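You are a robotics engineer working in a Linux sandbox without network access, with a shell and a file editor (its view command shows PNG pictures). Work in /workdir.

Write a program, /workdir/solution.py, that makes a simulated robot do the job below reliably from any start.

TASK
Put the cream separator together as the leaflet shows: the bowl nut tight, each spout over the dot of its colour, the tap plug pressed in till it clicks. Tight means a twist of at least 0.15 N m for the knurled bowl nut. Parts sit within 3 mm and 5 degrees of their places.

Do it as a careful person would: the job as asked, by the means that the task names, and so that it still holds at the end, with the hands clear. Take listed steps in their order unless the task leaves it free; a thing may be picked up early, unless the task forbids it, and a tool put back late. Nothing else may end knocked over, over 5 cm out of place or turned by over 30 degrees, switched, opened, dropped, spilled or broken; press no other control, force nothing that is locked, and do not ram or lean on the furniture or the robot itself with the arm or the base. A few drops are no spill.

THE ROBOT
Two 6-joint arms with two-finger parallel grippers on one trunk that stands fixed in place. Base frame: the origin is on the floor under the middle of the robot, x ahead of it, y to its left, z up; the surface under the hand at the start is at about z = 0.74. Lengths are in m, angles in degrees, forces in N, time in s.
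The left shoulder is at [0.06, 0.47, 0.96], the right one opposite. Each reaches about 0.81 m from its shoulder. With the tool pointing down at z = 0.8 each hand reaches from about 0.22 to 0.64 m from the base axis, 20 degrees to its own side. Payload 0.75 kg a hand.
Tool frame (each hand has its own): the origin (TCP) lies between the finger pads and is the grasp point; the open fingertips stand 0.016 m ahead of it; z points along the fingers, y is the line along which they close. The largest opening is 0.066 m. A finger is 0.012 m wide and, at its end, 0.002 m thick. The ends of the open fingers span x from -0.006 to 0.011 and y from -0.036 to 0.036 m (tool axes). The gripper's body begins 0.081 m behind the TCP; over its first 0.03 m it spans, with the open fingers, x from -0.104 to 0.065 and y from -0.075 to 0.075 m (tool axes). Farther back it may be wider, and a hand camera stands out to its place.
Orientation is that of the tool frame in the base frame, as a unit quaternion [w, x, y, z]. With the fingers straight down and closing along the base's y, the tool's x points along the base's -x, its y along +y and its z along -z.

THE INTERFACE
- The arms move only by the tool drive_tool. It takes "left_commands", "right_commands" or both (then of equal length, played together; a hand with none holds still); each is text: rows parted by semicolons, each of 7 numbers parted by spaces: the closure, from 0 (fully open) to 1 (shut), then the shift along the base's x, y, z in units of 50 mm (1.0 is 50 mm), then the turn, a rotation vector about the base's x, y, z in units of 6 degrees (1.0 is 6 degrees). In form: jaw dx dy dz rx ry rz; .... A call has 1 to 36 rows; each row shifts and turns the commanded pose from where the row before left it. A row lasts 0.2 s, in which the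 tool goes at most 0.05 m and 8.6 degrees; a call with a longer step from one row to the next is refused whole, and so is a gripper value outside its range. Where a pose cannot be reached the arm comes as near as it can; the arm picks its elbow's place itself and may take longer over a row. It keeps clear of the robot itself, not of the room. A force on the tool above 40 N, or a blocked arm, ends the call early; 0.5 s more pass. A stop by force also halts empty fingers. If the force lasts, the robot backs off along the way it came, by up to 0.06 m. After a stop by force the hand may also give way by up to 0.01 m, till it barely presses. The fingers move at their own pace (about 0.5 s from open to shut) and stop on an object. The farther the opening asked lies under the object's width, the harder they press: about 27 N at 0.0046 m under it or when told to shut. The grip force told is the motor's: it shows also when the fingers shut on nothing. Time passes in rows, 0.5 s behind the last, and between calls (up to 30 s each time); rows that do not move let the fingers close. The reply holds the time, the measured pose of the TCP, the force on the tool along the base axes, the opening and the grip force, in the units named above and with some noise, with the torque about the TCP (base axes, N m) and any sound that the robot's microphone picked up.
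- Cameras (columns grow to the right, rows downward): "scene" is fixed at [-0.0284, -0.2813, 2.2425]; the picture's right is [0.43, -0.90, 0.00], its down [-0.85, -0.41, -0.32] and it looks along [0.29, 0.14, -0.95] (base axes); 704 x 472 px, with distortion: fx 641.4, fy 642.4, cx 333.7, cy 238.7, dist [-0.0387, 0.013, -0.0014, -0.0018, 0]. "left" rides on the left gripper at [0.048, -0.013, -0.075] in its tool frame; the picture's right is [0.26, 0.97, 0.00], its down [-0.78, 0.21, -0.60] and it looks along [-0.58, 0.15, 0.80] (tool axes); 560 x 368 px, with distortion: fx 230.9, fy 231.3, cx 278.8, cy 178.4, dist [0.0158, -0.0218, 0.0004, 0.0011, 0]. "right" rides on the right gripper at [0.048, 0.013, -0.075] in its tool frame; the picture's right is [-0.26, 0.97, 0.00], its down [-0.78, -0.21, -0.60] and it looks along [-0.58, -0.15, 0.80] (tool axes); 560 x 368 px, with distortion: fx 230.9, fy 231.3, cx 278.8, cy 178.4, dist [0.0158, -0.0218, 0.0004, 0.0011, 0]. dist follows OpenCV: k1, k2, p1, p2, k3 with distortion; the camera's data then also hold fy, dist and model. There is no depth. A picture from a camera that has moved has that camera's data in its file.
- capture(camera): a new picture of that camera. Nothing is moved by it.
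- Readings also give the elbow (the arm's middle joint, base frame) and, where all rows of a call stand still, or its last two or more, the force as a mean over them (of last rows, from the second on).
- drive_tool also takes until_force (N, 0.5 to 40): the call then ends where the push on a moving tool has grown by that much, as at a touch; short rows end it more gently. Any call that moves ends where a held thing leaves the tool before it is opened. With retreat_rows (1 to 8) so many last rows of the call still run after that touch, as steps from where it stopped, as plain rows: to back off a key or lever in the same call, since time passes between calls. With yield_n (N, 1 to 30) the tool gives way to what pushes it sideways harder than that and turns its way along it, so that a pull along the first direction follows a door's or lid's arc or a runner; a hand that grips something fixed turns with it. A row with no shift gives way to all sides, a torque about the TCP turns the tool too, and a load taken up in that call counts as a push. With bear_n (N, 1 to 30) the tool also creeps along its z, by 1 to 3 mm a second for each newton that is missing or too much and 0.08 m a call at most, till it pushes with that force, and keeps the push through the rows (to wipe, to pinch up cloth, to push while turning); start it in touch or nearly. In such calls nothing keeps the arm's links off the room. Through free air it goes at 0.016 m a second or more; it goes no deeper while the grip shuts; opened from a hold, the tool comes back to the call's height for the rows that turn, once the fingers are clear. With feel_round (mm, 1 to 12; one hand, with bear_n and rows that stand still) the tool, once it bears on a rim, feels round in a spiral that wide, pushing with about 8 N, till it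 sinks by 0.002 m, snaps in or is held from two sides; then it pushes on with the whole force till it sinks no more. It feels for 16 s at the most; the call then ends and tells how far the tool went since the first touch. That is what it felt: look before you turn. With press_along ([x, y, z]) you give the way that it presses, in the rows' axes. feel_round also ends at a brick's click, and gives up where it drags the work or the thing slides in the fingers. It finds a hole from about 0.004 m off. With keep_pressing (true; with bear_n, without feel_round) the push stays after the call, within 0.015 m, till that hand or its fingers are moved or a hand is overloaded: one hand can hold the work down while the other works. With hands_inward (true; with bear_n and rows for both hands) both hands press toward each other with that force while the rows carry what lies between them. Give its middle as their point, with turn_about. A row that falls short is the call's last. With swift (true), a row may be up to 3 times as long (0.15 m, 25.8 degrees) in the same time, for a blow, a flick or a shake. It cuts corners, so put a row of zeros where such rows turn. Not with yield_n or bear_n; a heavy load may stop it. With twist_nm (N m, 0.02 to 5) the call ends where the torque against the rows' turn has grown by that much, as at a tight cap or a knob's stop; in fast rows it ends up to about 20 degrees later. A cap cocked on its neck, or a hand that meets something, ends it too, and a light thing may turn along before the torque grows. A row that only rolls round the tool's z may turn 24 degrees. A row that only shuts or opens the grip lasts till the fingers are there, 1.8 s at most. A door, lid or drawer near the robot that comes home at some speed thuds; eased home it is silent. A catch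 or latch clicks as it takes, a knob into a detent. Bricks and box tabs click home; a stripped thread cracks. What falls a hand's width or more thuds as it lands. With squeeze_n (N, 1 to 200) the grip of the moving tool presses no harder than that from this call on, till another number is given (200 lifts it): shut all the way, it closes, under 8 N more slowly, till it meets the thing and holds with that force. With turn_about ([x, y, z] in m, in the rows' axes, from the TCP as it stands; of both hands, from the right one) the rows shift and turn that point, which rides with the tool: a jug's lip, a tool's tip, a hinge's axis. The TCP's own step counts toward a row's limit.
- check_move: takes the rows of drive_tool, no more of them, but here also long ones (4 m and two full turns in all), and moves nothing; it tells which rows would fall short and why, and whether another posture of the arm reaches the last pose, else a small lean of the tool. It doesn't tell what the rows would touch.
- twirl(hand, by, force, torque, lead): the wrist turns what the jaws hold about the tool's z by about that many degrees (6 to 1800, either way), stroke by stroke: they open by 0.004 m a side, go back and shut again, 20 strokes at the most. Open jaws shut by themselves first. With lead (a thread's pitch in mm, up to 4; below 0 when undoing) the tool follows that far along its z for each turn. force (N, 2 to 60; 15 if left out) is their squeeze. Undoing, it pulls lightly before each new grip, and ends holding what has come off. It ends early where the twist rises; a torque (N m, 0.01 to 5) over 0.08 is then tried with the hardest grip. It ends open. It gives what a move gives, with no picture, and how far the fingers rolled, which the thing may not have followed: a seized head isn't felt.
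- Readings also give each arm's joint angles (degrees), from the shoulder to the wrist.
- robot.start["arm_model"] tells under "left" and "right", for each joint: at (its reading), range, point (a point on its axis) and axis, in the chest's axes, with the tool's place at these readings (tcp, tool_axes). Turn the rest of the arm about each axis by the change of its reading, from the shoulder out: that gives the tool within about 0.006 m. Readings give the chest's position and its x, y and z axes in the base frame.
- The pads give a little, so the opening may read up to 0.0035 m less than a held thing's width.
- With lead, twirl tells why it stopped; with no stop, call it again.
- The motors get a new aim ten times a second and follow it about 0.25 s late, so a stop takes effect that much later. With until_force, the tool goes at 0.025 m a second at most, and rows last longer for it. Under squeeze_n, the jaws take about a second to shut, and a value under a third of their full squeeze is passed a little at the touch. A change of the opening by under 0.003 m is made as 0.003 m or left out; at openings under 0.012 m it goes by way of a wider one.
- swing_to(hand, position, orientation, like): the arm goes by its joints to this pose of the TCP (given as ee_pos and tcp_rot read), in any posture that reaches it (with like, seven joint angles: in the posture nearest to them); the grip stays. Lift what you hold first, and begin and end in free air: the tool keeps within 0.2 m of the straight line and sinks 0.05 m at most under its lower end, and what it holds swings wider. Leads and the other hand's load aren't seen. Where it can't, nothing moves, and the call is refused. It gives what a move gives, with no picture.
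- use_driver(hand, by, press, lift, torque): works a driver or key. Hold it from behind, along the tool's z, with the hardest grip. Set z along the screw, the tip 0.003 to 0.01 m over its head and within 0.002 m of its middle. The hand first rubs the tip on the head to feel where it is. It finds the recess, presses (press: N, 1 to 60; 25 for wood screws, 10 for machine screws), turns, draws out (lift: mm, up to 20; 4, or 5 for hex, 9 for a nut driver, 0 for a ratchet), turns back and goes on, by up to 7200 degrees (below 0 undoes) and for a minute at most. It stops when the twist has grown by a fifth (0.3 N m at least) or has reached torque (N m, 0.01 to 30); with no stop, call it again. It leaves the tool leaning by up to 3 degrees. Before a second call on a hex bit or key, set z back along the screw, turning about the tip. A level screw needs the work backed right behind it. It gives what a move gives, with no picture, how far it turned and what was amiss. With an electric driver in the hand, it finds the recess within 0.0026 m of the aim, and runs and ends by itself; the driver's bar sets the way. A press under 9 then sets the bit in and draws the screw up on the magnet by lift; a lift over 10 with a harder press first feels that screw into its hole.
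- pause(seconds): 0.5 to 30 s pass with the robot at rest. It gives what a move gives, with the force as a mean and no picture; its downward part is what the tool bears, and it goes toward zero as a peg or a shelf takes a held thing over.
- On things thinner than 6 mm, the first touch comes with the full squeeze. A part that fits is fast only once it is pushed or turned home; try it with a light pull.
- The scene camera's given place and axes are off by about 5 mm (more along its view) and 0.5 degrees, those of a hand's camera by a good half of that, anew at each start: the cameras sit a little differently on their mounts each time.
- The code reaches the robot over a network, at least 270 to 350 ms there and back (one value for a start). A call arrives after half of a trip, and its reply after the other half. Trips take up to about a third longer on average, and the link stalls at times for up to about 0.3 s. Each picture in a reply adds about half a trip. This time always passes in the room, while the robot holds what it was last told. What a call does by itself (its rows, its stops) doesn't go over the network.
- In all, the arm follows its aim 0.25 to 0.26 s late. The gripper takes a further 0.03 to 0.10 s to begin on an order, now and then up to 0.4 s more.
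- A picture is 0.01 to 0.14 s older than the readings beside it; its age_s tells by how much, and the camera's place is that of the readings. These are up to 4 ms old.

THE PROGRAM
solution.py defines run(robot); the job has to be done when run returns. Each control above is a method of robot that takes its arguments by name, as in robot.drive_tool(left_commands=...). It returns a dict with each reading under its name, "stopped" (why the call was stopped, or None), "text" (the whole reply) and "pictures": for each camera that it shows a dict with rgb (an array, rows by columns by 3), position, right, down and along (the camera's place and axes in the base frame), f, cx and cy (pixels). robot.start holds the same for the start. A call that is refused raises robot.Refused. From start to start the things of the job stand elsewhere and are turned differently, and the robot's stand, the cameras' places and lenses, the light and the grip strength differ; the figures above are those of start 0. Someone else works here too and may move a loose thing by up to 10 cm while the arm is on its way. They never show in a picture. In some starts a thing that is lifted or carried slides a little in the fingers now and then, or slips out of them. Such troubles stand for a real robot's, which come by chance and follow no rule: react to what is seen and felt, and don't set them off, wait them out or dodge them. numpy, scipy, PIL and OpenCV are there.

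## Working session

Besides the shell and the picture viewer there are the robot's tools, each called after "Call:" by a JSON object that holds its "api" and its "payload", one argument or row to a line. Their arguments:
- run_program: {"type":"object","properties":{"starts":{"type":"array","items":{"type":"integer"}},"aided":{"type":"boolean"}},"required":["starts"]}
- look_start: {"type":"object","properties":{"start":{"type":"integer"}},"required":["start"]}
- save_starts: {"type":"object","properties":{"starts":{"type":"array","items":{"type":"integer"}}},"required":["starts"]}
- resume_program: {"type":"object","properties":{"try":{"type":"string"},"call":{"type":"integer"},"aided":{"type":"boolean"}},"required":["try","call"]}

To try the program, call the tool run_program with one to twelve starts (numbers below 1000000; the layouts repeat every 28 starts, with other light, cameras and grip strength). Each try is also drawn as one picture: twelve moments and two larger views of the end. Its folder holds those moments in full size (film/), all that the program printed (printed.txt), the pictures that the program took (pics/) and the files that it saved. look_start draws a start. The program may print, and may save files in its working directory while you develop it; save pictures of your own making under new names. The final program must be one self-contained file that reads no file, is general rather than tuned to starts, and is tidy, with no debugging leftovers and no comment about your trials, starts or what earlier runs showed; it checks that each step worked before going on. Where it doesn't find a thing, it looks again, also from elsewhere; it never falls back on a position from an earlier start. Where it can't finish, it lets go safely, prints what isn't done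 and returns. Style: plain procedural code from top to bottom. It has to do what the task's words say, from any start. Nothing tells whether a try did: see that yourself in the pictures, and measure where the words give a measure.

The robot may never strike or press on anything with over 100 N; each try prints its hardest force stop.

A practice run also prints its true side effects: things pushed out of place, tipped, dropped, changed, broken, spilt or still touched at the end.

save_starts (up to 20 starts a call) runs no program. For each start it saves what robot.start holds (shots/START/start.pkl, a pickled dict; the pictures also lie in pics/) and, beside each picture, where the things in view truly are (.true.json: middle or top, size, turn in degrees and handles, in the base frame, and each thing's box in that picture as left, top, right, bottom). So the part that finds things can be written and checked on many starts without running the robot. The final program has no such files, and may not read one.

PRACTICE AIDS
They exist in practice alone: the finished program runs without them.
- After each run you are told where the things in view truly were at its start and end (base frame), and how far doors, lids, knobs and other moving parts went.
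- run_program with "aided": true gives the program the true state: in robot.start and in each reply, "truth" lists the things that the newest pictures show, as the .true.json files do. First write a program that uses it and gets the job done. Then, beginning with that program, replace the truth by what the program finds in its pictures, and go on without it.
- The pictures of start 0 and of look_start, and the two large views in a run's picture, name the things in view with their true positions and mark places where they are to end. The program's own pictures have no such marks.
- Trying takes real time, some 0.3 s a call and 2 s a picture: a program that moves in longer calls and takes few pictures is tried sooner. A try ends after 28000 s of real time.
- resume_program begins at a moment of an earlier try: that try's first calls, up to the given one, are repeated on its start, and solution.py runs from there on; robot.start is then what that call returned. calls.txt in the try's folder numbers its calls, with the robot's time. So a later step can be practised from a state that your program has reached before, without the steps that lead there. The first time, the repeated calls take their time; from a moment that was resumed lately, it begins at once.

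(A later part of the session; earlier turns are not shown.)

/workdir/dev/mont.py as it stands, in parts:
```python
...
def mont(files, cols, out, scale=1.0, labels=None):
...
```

```bash
cd /workdir; cat src/e_vision.py; sed -n 1,90p src/l_check.py
```

```text
# ---------------------------------------------------------------- seeing

BINS = 8


def given_camera(picture):
    u, _, v = np.linalg.svd(np.array([picture['right'], picture['down'], picture['along']], float).T)
    return frame(picture['position'], u @ v)


def project(view, points):
    """Pixels of points that are given in the camera's frame."""
    xy = points[..., :2] / np.maximum(points[..., 2:], 0.003)
    x, y = xy[..., 0], xy[..., 1]
    k1, k2, p1, p2 = view['dist'][:4]
    r2 = np.minimum(x * x + y * y, 2.5)
    radial = 1 + k1 * r2 + k2 * r2 * r2
    bent = np.stack([x * radial + 2 * p1 * x * y + p2 * (r2 + 2 * x * x),
                     y * radial + p1 * (r2 + 2 * y * y) + 2 * p2 * x * y], -1)
    return bent * view['focal'] + view['centre']


def edge_pixels(view, T, points, tangents):
    at = project(view, carry(T, points))
    along = project(view, carry(T, points + 1e-4 * tangents)) - at
    along /= np.linalg.norm(along, axis=1, keepdims=True) + 1e-12
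    return at, np.c_[-along[:, 1], along[:, 0]]


def pixel_values(image, at):
    """Values at whole pixels, zero outside the picture."""
    columns, rows = np.rint(at).astype(int).T
    inside = (columns >= 0) & (rows >= 0) & (columns < image.shape[1]) & (rows < image.shape[0])
    return (image[rows * inside, columns * inside].T * inside).T


def clear_of_fingers(view):
    clear = np.zeros(view['size'], np.uint8)
    clear[5:-5, 5:-5] = 1
    tool = invert(camera_mount(view['hand']))
    for side in (1, -1):
        for hull in FINGER_HULLS:
            corners = project(view, carry(tool, (hull + [0, view['width'] / 2, 0]) * [1, side, 1]))
            cv2.fillConvexPoly(clear, cv2.convexHull(np.rint(corners).astype(np.int32)), 0)
    return cv2.erode(clear, np.ones((7, 7)))


def blank_view(hand, q, width=OPENING):
    """A view without a picture, to tell what would show from there."""
    view = dict(ARMS[hand]['lens'], q=q, width=width)
    other = other_hand(hand)
    view.update(clear=clear_of_fingers(view), other_hand=(tool_pose(other), hand_balls(ARMS[other]['width'])))
    return view


def make_view(hand, picture):
    q = inverse(hand, given_camera(picture) @ invert(ARMS[hand]['mount']))
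    if q is not None:
        ARMS[hand]['q'] = q
    for side, arm in ARMS.items():
        let_wander(side, arm['q'])
    image = cv2.GaussianBlur(16 * np.sqrt(picture['rgb'].astype(np.float32) + 8), (0, 0), 0.7)
    return dict(blank_view(hand, ARMS[hand]['q'], ARMS[hand]['width']), rgb=picture['rgb'], image=image)


def photograph(hand):
    reply = STATE['robot'].capture(camera=hand)
    picture = reply['pictures'][hand]
    record_picture(hand, picture, reply.get('truth'))  #dbg
    return make_view(hand, picture)


def edge_maps(view):
    """For each direction of an edge's normal, how much more edge lies at a pixel than round about."""
    if 'maps' not in view:
        gx, gy = (cv2.Sobel(view['image'], cv2.CV_32F, *order, scale=1 / 8) for order in ((1, 0), (0, 1)))
        cosine, sine = (gx * gx - gy * gy).mean(2), 2 * (gx * gy).mean(2)
        size = np.hypot(cosine, sine) + 1e-6
        strength = size / (size + 9) * view['clear']
        view['maps'] = []
        for angle in np.arange(BINS, dtype=np.float32) * 2 * np.pi / BINS:
            response = strength * np.maximum((cosine * np.cos(angle) + sine * np.sin(angle)) / size, 0) ** 2
            view['maps'].append(cv2.GaussianBlur(response, (0, 0), 0.8) - 0.8 * cv2.GaussianBlur(response, (0, 0), 4))
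    return view['maps']


def hidden(points, eye, outline):
    """Which points have a solid of revolution between them and the eye, all in that solid's frame."""
    rays = eye - points
    length = np.linalg.norm(rays, axis=1, keepdims=True)
    (x, y, z), (u, v, w) = points.T[..., None], (rays / length).T[..., None]
    (r0, z0), (r1, z1) = outline[:-1].T, outline[1:].T
    flat = np.abs(z1 - z0) < 1e-6
    slope = (r1 - r0) / np.where(flat, 1, z1 - z0)
    radius = r0 + slope * (z - z0)
    a, b, c = u * u + v * v - (slope * w) ** 2, x * u + y * v - radius * slope * w, x * x + y * y - radius ** 2
    with np.errstate(all='ignore'):
        t = (z0 - z) / w
        reach = np.hypot(x + t * u, y + t * v)
        hit = flat & (t > 1e-4) & (t < length) & ((reach - r0) * (reach - r1) <= 0)
        root = np.sqrt(b * b - a * c)
        for t in ((-b - root) / a, (-b + root) / a):
            part = (z + t * w - z0) / (z1 - z0)
            hit |= ~flat & (t > 1e-4) & (t < length) & (part >= 0) & (part <= 1)
    return hit.any(1)


def body_edges(solid, eye, spacing):
    """Points on a solid's corner circles and flanks, their tangents and the way out of the solid."""
    outline = solid['outline']
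    sides = np.diff(outline, axis=0)
    outward = sides[:, ::-1] * [1, -1] / np.linalg.norm(sides, axis=1, keepdims=True)
    rows = []
    for corner, below, above in zip(outline, np.r_[[[0, -1]], outward], np.r_[outward, outward[-1:]]):
        count = max(10, int(2 * np.pi * corner[0] / spacing)) if corner[0] > 0 else 0
        angles = np.arange(count) * 2 * np.pi / max(count, 1)
        if solid['rounded']:
            to_eye = np.c_[eye[0] * np.cos(angles) + eye[1] * np.sin(angles), np.full(count, eye[2])] - corner
            angles = angles[(to_eye @ below) * (to_eye @ above) < 0]
        rows.append(np.c_[angles, np.tile(np.r_[corner, below + above, 1, 0, 0], (len(angles), 1))])
    for corner, side, way in zip(outline, sides, outward):
        if abs(side[1]) > 3 * MM:
            cosine = (corner[0] + side[0] / side[1] * (eye[2] - corner[1])) / np.hypot(eye[0], eye[1])
            count = max(1, int(np.hypot(*side) / spacing)) if abs(cosine) < 0.97 else 0
            for sign in (1, -1):
                angle = np.arctan2(eye[1], eye[0]) + sign * np.arccos(np.clip(cosine, -1, 1))
                along = corner + side * ((np.arange(count) + 0.5) / max(count, 1))[:, None]
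                rows.append(np.c_[np.full(count, angle), along, np.tile(np.r_[way, 0, side / np.hypot(*side)], (count, 1))])
    angle, r, z, out_r, out_z, round_, along_r, along_z = np.concatenate(rows).T
    c, s = np.cos(angle), np.sin(angle)
    tangents = np.c_[along_r * c - round_ * s, along_r * s + round_ * c, along_z]
    return np.c_[r * c, r * s, z], tangents, np.c_[out_r * c, out_r * s, out_z]


def blocked(kind, T, points):
    """Which points, in the camera's frame, lie behind a thing of this kind at the pose T."""
    out = np.zeros(len(points), bool)
    for solid in SHAPES[kind]:
        back = invert(T @ solid['place'])
        out |= hidden(carry(back, points), back[:3, 3], solid['outline'])
    return out


def visible_edges(view, kind, T, pitch=4.0, solids=None):
    """Edge points and tangents, in its own frame, that a thing at the pose T turns to the camera."""
    found = []
    for solid in SHAPES[kind][:solids]:
        eye = invert(T @ solid['place'])[:3, 3]
        spacing = pitch * np.linalg.norm(eye - solid['outline'][:, 1].mean() * UP) / view['focal'][0]
        points, tangents, outward = body_edges(solid, eye, spacing * (0.6 if solid['rounded'] else 1))
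        R = solid['place'][:3, :3]
        found.append(np.c_[carry(solid['place'], points), tangents @ R.T, outward @ R.T])
    points, tangents, outward = np.hsplit(np.concatenate(found), 3)
    seen = ~blocked(kind, T, carry(T, points + 0.2 * MM * outward))
    return points[seen], tangents[seen]


def behind_box(back, half, points):
    """Which points, in the camera's frame, have a box before them."""
    rays = points @ back[:3, :3].T + 1e-9
    crossings = np.array([(-half - back[:3, 3]) / rays, (half - back[:3, 3]) / rays])
    enter, leave = crossings.min(0).max(1), crossings.max(0).min(1)
    return (0 < enter) & (enter < np.minimum(leave, 0.99))


def uncovered(view, name, points):
    """Which points, in the camera's frame, are in the picture and hidden by no hand and no other thing."""
    free = (pixel_values(view['clear'], project(view, points)) > 0) & (points[:, 2] > 0.02)
    room = invert(camera_pose(view))
    T, balls = view['other_hand']
    centres, lengths = carry(room @ T, balls[:, :3]), np.linalg.norm(points, axis=1, keepdims=True)
    along = points / lengths @ centres.T
    free &= ~(((centres ** 2).sum(1) - along ** 2 < balls[:, 3] ** 2) & (along > 0) & (along < lengths)).any(1)
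    for back, half in fixtures():
        free &= ~behind_box(back @ invert(room), half, points)
    for other, thing in THINGS.items():
        if other != name and not thing['lost'] and free.any():
            T = room @ pose_of(other, view)
            rays = points[free]
            nearest = rays * np.clip(rays @ T[:3, 3] / (rays * rays).sum(1), 0, 1)[:, None]
            near = np.flatnonzero(free)[np.linalg.norm(nearest - T[:3, 3], axis=1) < REACH[thing['kind']]]
            if len(near):
                free[near] = ~blocked(thing['kind'], T, points[near] * (1 - 1.5 * MM / lengths[near]))
    return free


REACH = {kind: max(np.linalg.norm(solid['place'][:3, 3]) + np.hypot(*solid['outline'].T).max() for solid in solids)
         for kind, solids in SHAPES.items()}


def sum_over_shifts(images, at, reach):
    """For each shift of the points by up to reach pixels, the sum of each one's image at its place."""
    total = np.zeros((2 * reach + 1, 2 * reach + 1), np.float32)
    for image, (column, row) in zip(images, np.rint(at).astype(int) - reach):
        patch = image[max(row, 0):max(row + 2 * reach + 1, 0), max(column, 0):max(column + 2 * reach + 1, 0)]
        total[max(-row, 0):max(-row, 0) + patch.shape[0], max(-column, 0):max(-column, 0) + patch.shape[1]] += patch
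    return total


def direction_bins(normals):
    return np.rint(np.arctan2(normals[:, 1], normals[:, 0]) / np.pi * BINS).astype(int) % BINS


def match_scores(view, at, normals, reach):
    maps = edge_maps(view)
    seen = sum_over_shifts([view['clear']] * len(at), at, reach)
    return sum_over_shifts([maps[k] for k in direction_bins(normals)], at, reach) / np.maximum(seen, 0.7 * len(at))


def nearest_edges(view, at, normals, reach):
    """How far along each normal the likeliest edge lies, and its strength (zero where there is none)."""
    steps = np.arange(-reach - 1, reach + 1.01, 0.5)
    lanes = []
    for aside in (-1.2, 0, 1.2):
        grid = ((at + aside * normals[:, ::-1] * [1, -1])[:, None] + steps[:, None] * normals[:, None]).astype(np.float32)
        lanes.append(cv2.remap(view['image'], grid[..., 0], grid[..., 1], cv2.INTER_CUBIC, borderMode=cv2.BORDER_REPLICATE))
    section = sum(lanes) / 3
    slope = np.linalg.norm(section[:, 2:] - section[:, :-2], axis=2) / np.sqrt(3)
    inner = slope[:, 1:-1]
    merit = (inner >= slope[:, :-2]) * (inner > slope[:, 2:]) * (inner > 2) * np.sqrt(inner) * np.exp(-(steps[2:-2] / reach) ** 2)
    rows, best = np.arange(len(at)), merit.argmax(1)
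    before, peak, after = slope[rows, best], slope[rows, best + 1], slope[rows, best + 2]
    offset = steps[best + 2] + 0.25 * (before - after) / np.minimum(before - 2 * peak + after, -1e-6)
    return offset, peak * (merit.max(1) > 0)


def pixel_rates(view, T, points, normals):
    """How a nudge of the pose T moves each point along its normal in the picture."""
    P = carry(T, points)
    scaled = normals * view['focal'] / P[:, 2:]
    rate = np.c_[scaled, -(scaled * P[:, :2]).sum(1) / P[:, 2]]
    return np.c_[rate, np.cross(P - T[:3, 3], rate)]


def pull_to_edges(view, fit, points, targets, normals, weights, tolerance):
    """Moves the fitted pose so that the points meet their targets, as far as its prior lets it."""
    weights = weights * 25 / (25 + weights.sum()) / 0.3 ** 2
    for _ in range(3):
        misses = ((targets - project(view, carry(fit['T'], points))) * normals).sum(1)
        J = pixel_rates(view, fit['T'], points, normals)
        weighted = J.T * weights / (1 + (misses / tolerance) ** 2)
        H, away = weighted @ J, difference(fit['T'], fit['prior'])
        balance = np.linalg.solve(np.eye(6) + H @ fit['C'], weighted @ misses + H @ away)
        step = fit['C'] @ balance
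        fit.update(T=nudged(fit['T'], step - away), information=H, pull=balance, surprise=balance @ step)


def coarse_match(view, fit, points, tangents, limit):
    """Slides and scales the edges over the picture as far as the pose is in doubt."""
    at, normals = edge_pixels(view, fit['T'], points, tangents)
    middle, centre = at.mean(0), points.mean(0)
    radial = (at - middle) / np.maximum(np.linalg.norm(at - middle, axis=1, keepdims=True), 1e-6)
    slide = pixel_rates(view, fit['T'], np.array([centre, centre]), np.eye(2))
    slide = slide @ fit['C'] @ slide.T + np.eye(2)
    size = np.linalg.norm(at - middle, axis=1).mean()
    grow = pixel_rates(view, fit['T'], points, radial).mean(0)
    grow -= pixel_rates(view, fit['T'], centre[None], radial.mean(0)[None])[0]
    steps = min(int(2.5 * np.sqrt(grow @ fit['C'] @ grow) / 1.5), 4)
    reach = int(min(3.5 * np.sqrt(slide.diagonal().max()), limit))
    shifts = np.stack(np.meshgrid(*[np.arange(-reach, reach + 1)] * 2), -1)
    unlikely = 0.004 * ((shifts @ np.linalg.inv(slide)) * shifts).sum(2)
    best = None
    for step in range(-steps, steps + 1):
        scaled = middle + (at - middle) * (1 + 1.5 * step / size)
        scores = match_scores(view, scaled, normals, reach) - unlikely
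        if best is None or scores.max() > best[0]:
            best = scores.max(), scaled + shifts.reshape(-1, 2)[scores.argmax()]
    both_ways = np.repeat(np.eye(2), len(at), 0)
    pull_to_edges(view, fit, np.r_[points, points], np.r_[best[1], best[1]], both_ways, np.full(2 * len(at), 0.01), 1e3)


def swing_pipe(view, name, fit):
    """Turns a fitted spout about its axis, as far as that is in doubt, to where its pipe shows best."""
    T, solid = fit['T'], SHAPES[name][1]
    points, tangents = visible_edges(view, name, T, 3.0)
    outside = np.hypot(points[:, 0], points[:, 1]) > 0.06
    points, tangents = points[outside], tangents[outside]
    if len(points) < 10 or uncovered(view, name, carry(T, points)).sum() < 10:
        return
    doubt = max(np.sqrt(T[:3, 2] @ fit['C'][3:, 3:] @ T[:3, 2]), 0.5 * DEG)
    core, maps = carry(solid['place'], np.outer(np.arange(64, 116, 4) * MM, UP)), np.array(edge_maps(view)).transpose(1, 2, 0)
    best = -np.inf, T
    for yaw in np.arange(-3.5 * doubt, 3.5 * doubt, 0.4 * DEG):
        swung = T @ frame(R=about_z(yaw))
        at, normals = edge_pixels(view, swung, points, tangents)
        edges = pixel_values(maps, at)[np.arange(len(at)), direction_bins(normals)].mean()
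        colour = pixel_values(tint_map(view, TINT[name]), project(view, carry(swung, core))).mean()
        best = max(best, (edges + 0.2 * colour - 0.002 * (yaw / doubt) ** 2, swung), key=lambda trial: trial[0])
    fit['T'] = best[1]


def fit_pose(view, name, edges=None, limit=60):
    """Fits a thing to the picture near where it is believed to be; None if too little of it shows."""
    T, A = predict(view, name)
    fit = {'T': T, 'prior': T, 'C': A @ STATE['P'] @ A.T}
    for reach in (None, 3, 2, 1.5):
        if reach == 2 and name in DOTS:
            swing_pipe(view, name, fit)
        if edges is not None:
            points, tangents = edges
        elif reach in (None, 3) or reach == 2 and name in DOTS:
            points, tangents = visible_edges(view, THINGS[name]['kind'], fit['T'])
            free = uncovered(view, name, carry(fit['T'], points))
            points, tangents, fit['shown'] = points[free], tangents[free], free.mean() if len(free) else 0
        if len(points) < 12:
            return None
        if reach is None:
            coarse_match(view, fit, points, tangents, limit)
            continue
        at, normals = edge_pixels(view, fit['T'], points, tangents)
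        offsets, strength = nearest_edges(view, at, normals, reach)
        targets = at + offsets[:, None] * normals
        pull_to_edges(view, fit, points, targets, normals, np.minimum(strength / 8, 1), 0.15 * reach + 0.2)
    at, normals = edge_pixels(view, fit['T'], points, tangents)
    offsets, strength = nearest_edges(view, at, normals, 1.5)
    matches = np.minimum(strength / 5, 1) * np.exp(-(offsets / 0.9) ** 2)
    fit.update(quality=matches.mean(), count=len(points), outlying=matches[np.hypot(points[:, 0], points[:, 1]) > 0.065])
    fit['drawn'] = at, matches  #dbg
    return fit


def finger_edges(width):
    points, tangents = [], []
    stretches = np.linspace(0.2, 0.95, 24), np.linspace(0.25, 0.75, 8), np.linspace(0.05, 0.8, 24)
    for side in (1, -1):
        corners = (FINGER_EDGE + [0, width / 2, 0]) * [1, side, 1]
        for a, b, parts in zip(corners, corners[1:], stretches):
            points += [a + part * (b - a) for part in parts]
            tangents += [(b - a) / np.linalg.norm(b - a)] * len(parts)
    return np.array(points), np.array(tangents)


def calibrate_mount(view):
    """Finds how the camera sits on the hand from the outline of the open fingers."""
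    view['clear'] = np.ones_like(view['clear'])
    fit = fit_pose(view, view['hand'], finger_edges(view['width']))
    view.pop('maps', None)
    if fit['quality'] > 0.7:
        absorb(view, view['hand'], dict(fit, information=4 * fit['information']))
    view['clear'] = clear_of_fingers(view)
    record('mount', view['hand'], fit['quality'])  #dbg


def start_up(robot):
    STATE.update(robot=robot, P=np.zeros((0, 0)), rack=[], leaflet=[], missed=[], heard='', chance=np.random.default_rng(0))
    THINGS.clear()
    for hand in SIDE:
        ARMS[hand] = {'jaw': 0.0, 'way': np.zeros(6), 'errors': np.zeros(len(ARM_SPREAD)), 'slot': new_slot(ARM_SPREAD)}
    take_readings(robot.start)
    for hand, arm in ARMS.items():
        arm['aim'] = arm['q'] + lead(hand, arm['q'], arm['way'])
        arm['seen_at'] = arm['q']
        picture = robot.start['pictures'][hand]
        arm['mount'] = invert(forward(hand, arm['q'])) @ given_camera(picture)
        arm['lens'] = {'hand': hand, 'size': picture['rgb'].shape[:2], 'dist': picture['dist'],
                       'focal': np.array([picture['f'], picture['fy']]), 'centre': np.array([picture['cx'], picture['cy']])}
    for hand in SIDE:
        calibrate_mount(make_view(hand, robot.start['pictures'][hand]))
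    STATE['blank filter'] = STATE['P'].copy(), {hand: arm['errors'].copy() for hand, arm in ARMS.items()}


def forget_things():
    """Takes the filter back to before any part was seen, so that a wrong fit leaves no trace."""
    P, errors = STATE['blank filter']
    STATE.update(P=P.copy(), rack=[], leaflet=[])
    THINGS.clear()
    for hand, arm in ARMS.items():
        arm['errors'] = errors[hand].copy()


def surface_points(kind, T):
    """Points on the side of a thing that faces the camera, in the camera's frame."""
    solid = SHAPES[kind][0]
    outline, eye = solid['outline'], invert(T)[:3, 3]
    angles = np.arange(12) * np.pi / 6
    points = []
    for corner, side in zip(outline, np.diff(outline, axis=0)):
        length = np.hypot(*side)
        count = max(1, round(length / (0.3 * outline[:, 0].max())))
        for r, z in corner + side * ((np.arange(count) + 0.5) / count)[:, None]:
            outward = np.c_[np.cos(angles) * side[1], np.sin(angles) * side[1], np.full(12, -side[0])] / length
            ring = np.c_[r * np.cos(angles), r * np.sin(angles), np.full(12, z)] + 0.2 * MM * outward
            facing = ((eye - ring) * outward).sum(1) / np.linalg.norm(eye - ring, axis=1)
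            points.append(ring[facing * length * r > 0.02 * outline[:, 0].max() ** 2])
    points = carry(T, np.concatenate(points))
    return points[~blocked(kind, T, points)]


# ---------------------------------------------------------------- checking and setting right

FORK = 0.04


def is_home(name, height):
    """Whether a part sits in its place. Till it is pressed, the plug stands loosely in the tap."""
    off, above, tilt, _ = misfit(name, height)
    usual = (3.8, 2, 3) if name in CUPS else (2.8, 2, 3)
    limits = {'ring': (3.5, 2.8, 1.4), 'float': (2.8, 4, 5), 'plug': (4, 6, 9)}.get(name, usual)
    return mounted(name) and (np.abs([off, above, tilt]) < limits).all()


def ring_redness(view, T):
    """How much of the ring's top shows red if it lies at this pose."""
    points = carry(invert(camera_pose(view)) @ T, np.array([carry(way, np.array([32.4, 0, 4.8]) * MM) for way in TURNS]))
    points = points[uncovered(view, 'ring', points)]
    return pixel_values(tint_map(view, 'red'), project(view, points)).sum() / (len(points) + 1)


def fit_ring(view):
    """Measures the ring on the machine. It may hang on the edge beside its groove or lie anywhere round the column."""
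    if ring_redness(view, pose_of('ring')) < 0.7:
        shifts = [np.array([x, y, 4]) * MM for x, y in itertools.product(range(-18, 19, 2), repeat=2) if np.hypot(x, y) < 19]
        shares = np.array([ring_redness(view, shifted(seat_of('ring'), shift)) for shift in shifts])
        if shares.max() < 0.6:
            return None
        shift = np.average(shifts, 0, np.exp(30 * shares))
        believe('ring', invert(pose_of('stand')) @ shifted(seat_of('ring'), shift), spread_of(2, 1.5, 2), 'stand')
    fit = hunt(view, 'ring', THINGS['ring']['T'][:3, 3], 0.45, 1.5, 3)
    return fit if ring_redness(view, pose_of('ring')) > 0.6 else None


def measure_seated(view, name):
    """Fits a part near its seat; None if it does not show there."""
    if name == 'ring':
        return fit_ring(view)
    fit = name in DOTS and fit_pipe(view, name, 0.55) or track(view, name, 0.55)
    return fit or hunt(view, name, THINGS[name]['T'][:3, 3], 0.45, 4, 6)


def inspect(name, hands=('left', 'right'), height=None):
    """Measures a part that has been let go on the machine, from both sides where there is any doubt; is it home?"""
    below, dropped = pose_of(SEATS[name].onto), name in missing()
    T = frame(below[:3, 3], turn(np.cross(pose_of('stand')[:3, 2], below[:3, 2]))) @ frame(-below[:3, 3]) @ seat_of(name, height)
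    believe(name, invert(pose_of('stand')) @ T, spread_of(1.5, 1.5, 1.5, 4 if name in DOTS else 0), 'stand')
    loosen_cups()
    seen = False
    for hand in hands:
        face_seat(hand, name)
        view = view_machine(hand, name)
        fit = measure_seated(view, name)
        seen = seen or fit is not None
        note('inspect', hand[0], name, fit and fit['quality'], view['fits'], misfit(name))  #dbg
        if seen and is_home(name, height) and not dropped:
            break
    THINGS[name]['lost'] = not seen
    return is_home(name, height)


def fit_pipe(view, name, least=0.4):
    """Measures a spout with its turn, helped by its colour where it has swung far; None if the pipe does not show."""
    thing, start = THINGS[name], THINGS[name]['T']
    loosen_turn(name, 3 * DEG, start[:3, 3])
    swung, sureness = pipe_yaw(view, name, pose_of(name), 100)
    for yaw in [swung, 0] if sureness > 0.55 else [0]:
        thing['T'] = start @ frame(R=about_z(yaw))
        fit = fit_pose(view, name)
        note('pipe', view['hand'][0], name, yaw / DEG, float(sureness), fit and (round(float(fit['quality']), 2), len(fit['outlying']), round(float(fit['outlying'].sum()), 1)))  #dbg
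        if fit and len(fit['outlying']) > 14 and fit['outlying'].mean() > 0.5 and accept(view, name, fit, least):
            note('turned', name, misfit(name))  #dbg
            return fit


def see_pipe(hand, name):
    return fit_pipe(view_machine(hand, name), name)


def seek_pipe(hands, name):
    """Measures a spout's turn from where the hands are, else from wherever its pipe shows best."""
    for hand, reach in itertools.product(hands, (None, 0.03, 0.11)):
        if reach:
            take_post(hand, carry(pose_of(name), [0.06, 0, 0.03]), reach, lambda view: pipe_merit(view, name))
        if pipe_merit(blank_view(hand, ARMS[hand]['q'], ARMS[hand]['width']), name) > 4.7 and see_pipe(hand, name):
            return True
    return False


def measure_spout(name):
    """How many degrees a spout is off its dot. It is looked at first from the side that it points to."""
```

```bash
cd /workdir; cat dev/xmain.py; cat dev/dbg.py; cat dev/build.sh; ls runs/036_start111 runs/036_start111/film; head -c 2500 runs/036_start110/calls.txt; python dev/near.py
```

```text
def run(robot):
    robot = Counted(robot)
    try:
        if RESUME:
            load_checkpoint(robot, *RESUME)
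        else:
            start_up(robot)
            survey()
            checkpoint('survey')
        for name in list(SEATS):
            if name not in PARTS: del SEATS[name]
        todo = list(job_steps())
        if RESUME and RESUME[1] != 'survey':
            todo = todo[int(RESUME[1].split()[0]) + 1:]
        first = len(list(job_steps())) - len(todo)
        for index, (aim, step, names) in enumerate(todo, first):
            persist(aim, step, names, [n for _, _, ns in list(job_steps())[:index] for n in ns])
            note('DONE', aim, truth_of(*TRUTH.get(names[0], names)) if names else '')
            checkpoint('%d %s' % (index, aim))
            save_log()
    except Exception as e:
        import traceback; note('CRASH', traceback.format_exc()); print('CRASH', repr(e))
    try:
        free_hands(); park('right'); park('left')
    except Exception as e:
        import traceback; note('CRASH', traceback.format_exc()); print('CRASH', repr(e))
    save_log()
TRUTH = {'blue spout': ['skim'], 'yellow spout': ['spout'], 'chamber': ['chamber', 'spout'], 'tank': ['tank', 'spout'], 'plug': ['plug', 'tank'], 'top disc': ['brass']}
import pickle, time, copy
np.set_printoptions(precision=4, suppress=True, linewidth=200)
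LOG = []
CALLS = [0]
def record(*entry): LOG.append(entry)
def snapshot(): return copy.deepcopy((ARMS, THINGS, {k: (v.astype(np.float32) if k == 'P' else v) for k, v in STATE.items() if k not in ('robot', 'reply', 'views')}))
def record_picture(hand, picture, truth=None): LOG.append(('picture', hand, picture, snapshot(), truth, CALLS[0]))
def _grip():
    import copyreg, types
    copyreg.pickle(Grip, lambda g: (types.SimpleNamespace, (), dict(g._asdict())))
def save_log():
    import copyreg, types
    copyreg.pickle(Grip, lambda g: (types.SimpleNamespace, (), dict(g._asdict())))
    try: pickle.dump(LOG, open('log.pkl', 'wb'))
    except Exception as e: print('log not saved', e)
def note(*words):
    text = ' '.join(('%.2f' % w if isinstance(w, float) else str(np.round(w, 1)) if isinstance(w, np.ndarray) else str(w)) for w in words)
    LOG.append(('note', CALLS[0], text, time.time(), STATE.get('reply', {}).get('time')))
def checkpoint(label): LOG.append(('checkpoint', label, CALLS[0], copy.deepcopy((ARMS, THINGS, {k: v for k, v in STATE.items() if k not in ('robot', 'reply', 'views')}))))
class Counted:
    def __init__(self, robot): self.robot = robot
    def __getattr__(self, name):
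        f = getattr(self.robot, name)
        if name in ('start', 'Refused'): return f
        def call(**k):
            CALLS[0] += 1
            return f(**k)
        return call
def load_checkpoint(robot, run, label):
    import glob
    e = [e for e in pickle.load(open(glob.glob('/workdir/runs/%s*' % run)[0] + '/log.pkl', 'rb')) if e[0] == 'checkpoint' and e[1] == label][-1]
    a, t, s = e[3]; ARMS.update(a); THINGS.update(t); STATE.update(s); STATE['robot'] = robot; CALLS[0] = e[2]
def truth_of(*names):
    e = [e for e in LOG if e[0] == 'picture'][-1][4] or []
    return [(t['name'][:10], t['centre'][:2], t['foot_top_z'], t['yaw'], t['tilt']) for t in (e['things'] if isinstance(e, dict) else e) if 'foot_top_z' in t and any(n in t['name'] for n in names)]
def brief(t):
    t = (t['things'] if isinstance(t, dict) else t) or []
    return {x['name']: (x['centre'][0], x['centre'][1], x['foot_top_z'][0], x['yaw'], x['tilt']) for x in t if 'foot_top_z' in x and (x['foot_top_z'][0] > 0.8 or 'plug' in x['name'])}
def last_quality():
    e = next((e for e in reversed(LOG) if e[0] == 'fit'), None)
    return round(float(e[2]['quality']), 2) if e and e[3] else None
#!/bin/bash
# dev build: modules + debugging helpers + the given main
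cd /workdir; (cat src/a_geometry.py dev/dbg.py; for f in src/[b-y]_*.py; do cat $f; done; cat ${1:-src/z_run.py}) > solution.py; python -m py_compile solution.py
runs/036_start111:
calls.txt
film
film.png
pics
printed.txt
solution.py

runs/036_start111/film:
00_0s.png
01_26s.png
02_82s.png
03_111s.png
04_152s.png
05_189s.png
06_223s.png
07_280s.png
08_351s.png
09_438s.png
10_544s.png
11_652s.png
1 3.6 s drive_tool
2 6.7 s drive_tool
3 7.0 s capture
4 9.9 s drive_tool
5 10.2 s capture
6 12.5 s drive_tool
7 12.8 s capture
8 16.7 s drive_tool
9 17.0 s capture
10 19.9 s drive_tool
11 20.2 s capture
12 22.7 s drive_tool
13 23.0 s capture
14 25.7 s drive_tool
15 29.7 s drive_tool
16 30.1 s capture
17 32.7 s drive_tool
18 33.1 s capture
19 35.3 s drive_tool
20 35.7 s capture
21 39.5 s drive_tool
22 39.9 s capture
23 42.7 s drive_tool
24 43.1 s capture
25 45.5 s drive_tool
26 45.8 s capture
27 80.3 s drive_tool
28 80.6 s capture
29 88.1 s drive_tool
30 88.5 s capture
31 95.0 s drive_tool
32 95.3 s capture
33 106.2 s drive_tool
34 106.5 s capture
35 108.8 s drive_tool
36 109.2 s capture
37 111.7 s drive_tool
38 113.1 s drive_tool
39 116.0 s drive_tool
40 116.3 s capture
41 122.5 s drive_tool
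42 122.9 s capture
43 129.0 s drive_tool
44 129.4 s capture
45 131.4 s drive_tool
46 131.8 s capture
47 132.4 s capture
48 134.7 s drive_tool
49 136.9 s drive_tool
50 139.2 s drive_tool
51 139.5 s capture
52 141.0 s drive_tool
53 143.8 s drive_tool
54 144.3 s capture
55 160.1 s drive_tool
56 160.4 s capture
57 162.7 s drive_tool
58 163.1 s capture
59 165.6 s drive_tool
60 167.1 s drive_tool
61 169.9 s drive_tool
62 170.3 s capture
63 180.0 s drive_tool
64 183.1 s drive_tool
65 183.4 s capture
66 184.3 s capture
67 185.9 s drive_tool
68 189.8 s drive_tool
69 190.2 s capture
70 190.8 s capture
71 193.2 s drive_tool
72 193.6 s capture
73 195.3 s drive_tool
74 195.6 s capture
75 197.3 s drive_tool
76 197.7 s capture
77 199.4 s drive_tool
78 202.8 s drive_tool
79 203.4 s capture
80 207.9 s drive_tool
81 208.3 s capture
82 210.4 s drive_tool
83 211.6 s drive_tool
84 212.1 s capture
85 213.4 s capture
86 223.3 s drive_tool
87 231.5 s drive_tool
88 234.3 s drive_tool
89 234.7 s capture
90 237.0 s drive_tool
91 237.3 s capture
92 239.9 s drive_tool
93 241.2 s drive_tool
94 242.4 s drive_tool
95 243.7 s drive_tool
96 245.1 s drive_tool
97 248.8 s drive_tool
98 249.1 s capture
99 253.2 s drive_tool
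100 253.6 s capture
101 258.6 s drive_tool
102 259.0 s capture
103 260.7 s drive_tool
104 264.4 s drive_tool
105 264.7 s capture
106 265.3 s capture
107 267.8 s drive_tool
108 268.1 s capture
109 269.8 s drive_tool
110 270.2 s capture
111 272.5 s drive_tool
112 272.8 s capture
113 274.5 s drive_tool
114 274.9 s capture
115 277.4 s drive_tool
116 277.7 s capture
117 279.9 s drive_tool
118 283.3 s drive_tool
119 283.7 s capture
120 291.3 s drive_tool
121 291.6 s capture
122 294.0 s drive
```

View /workdir/tmp/m.png

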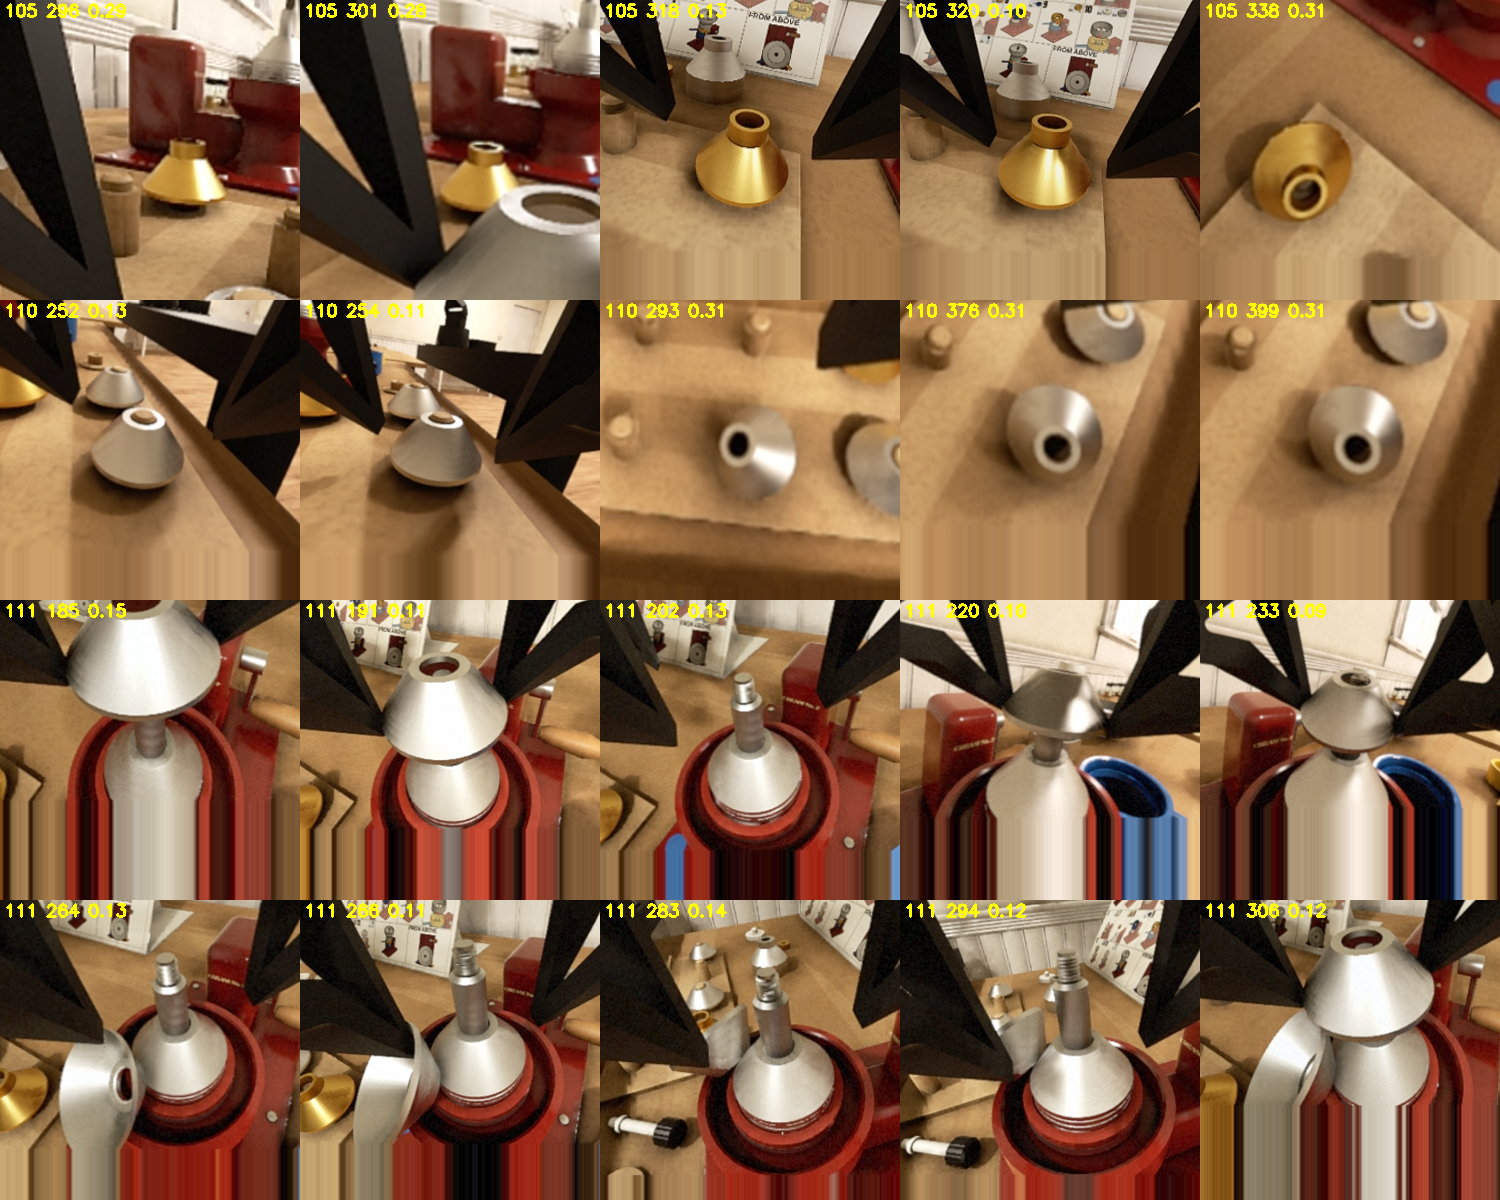

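```bash
cd /workdir; sed -n 200,262p runs/036_start111/calls.txt | tr '\n' ';'; ls runs/036_start111/pics | grep png | awk -F_ '$1>=203 && $1<=262' | tr '\n' ' '; python - <<'P'
import sys, glob, cv2, numpy as np
sys.path.insert(0,'dev'); from mont import mont
fs=[f for f in sorted(glob.glob('runs/036_start111/pics/*.png')) if 204<=int(f.split('/')[-1].split('_')[0])<=258]
ims=[]
for f in fs:
    im=cv2.rotate(cv2.imread(f),cv2.ROTATE_180); im=(255*(im/255.)**.75).astype(np.uint8)[0:300,100:460].copy()
    cv2.putText(im,f.split('/')[-1][:-4],(4,16),0,.55,(0,255,255),2); ims.append(im)
print(len(ims)); mont(ims[:25],5,'tmp/m.png')
P
```

```text
200 465.4 s drive_tool;201 466.8 s drive_tool;202 468.1 s drive_tool;203 470.9 s drive_tool;204 473.0 s drive_tool;205 474.3 s drive_tool;206 475.6 s drive_tool;207 478.3 s drive_tool;208 480.3 s drive_tool;209 481.6 s drive_tool;210 482.9 s drive_tool;211 485.6 s drive_tool;212 487.7 s drive_tool;213 488.9 s drive_tool;214 490.2 s drive_tool;215 492.1 s drive_tool;216 494.4 s drive_tool;217 495.7 s drive_tool;218 496.9 s drive_tool;219 499.3 s drive_tool;220 502.6 s drive_tool;221 506.2 s drive_tool;222 506.5 s capture;223 507.3 s capture;224 514.5 s drive_tool;225 519.6 s drive_tool;226 520.0 s capture;227 522.3 s drive_tool;228 522.8 s capture;229 525.3 s drive_tool;230 526.5 s drive_tool;231 527.8 s drive_tool;232 529.1 s drive_tool;233 530.4 s drive_tool;234 536.5 s drive_tool;235 537.8 s drive_tool;236 539.1 s drive_tool;237 540.5 s drive_tool;238 543.8 s drive_tool;239 549.5 s drive_tool;240 549.9 s capture;241 551.2 s capture;242 559.3 s drive_tool;243 563.6 s drive_tool;244 564.0 s capture;245 565.5 s drive_tool;246 566.8 s drive_tool;247 572.6 s drive_tool;248 572.9 s capture;249 574.2 s capture;250 581.7 s drive_tool;251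 583.8 s drive_tool;252 584.2 s capture;253 586.8 s drive_tool;254 587.1 s capture;255 589.6 s drive_tool;256 591.8 s drive_tool;257 595.1 s drive_tool;258 595.5 s capture;259 600.6 s drive_tool;260 601.0 s capture;261 607.7 s drive_tool;262 608.1 s capture;204_left.png 206_left.png 211_left.png 214_left.png 217_right.png 220_left.png 221_right.png 223_right.png 225_right.png 227_right.png 229_right.png 231_right.png 233_left.png 234_right.png 259_left.png 260_right.png 14
```

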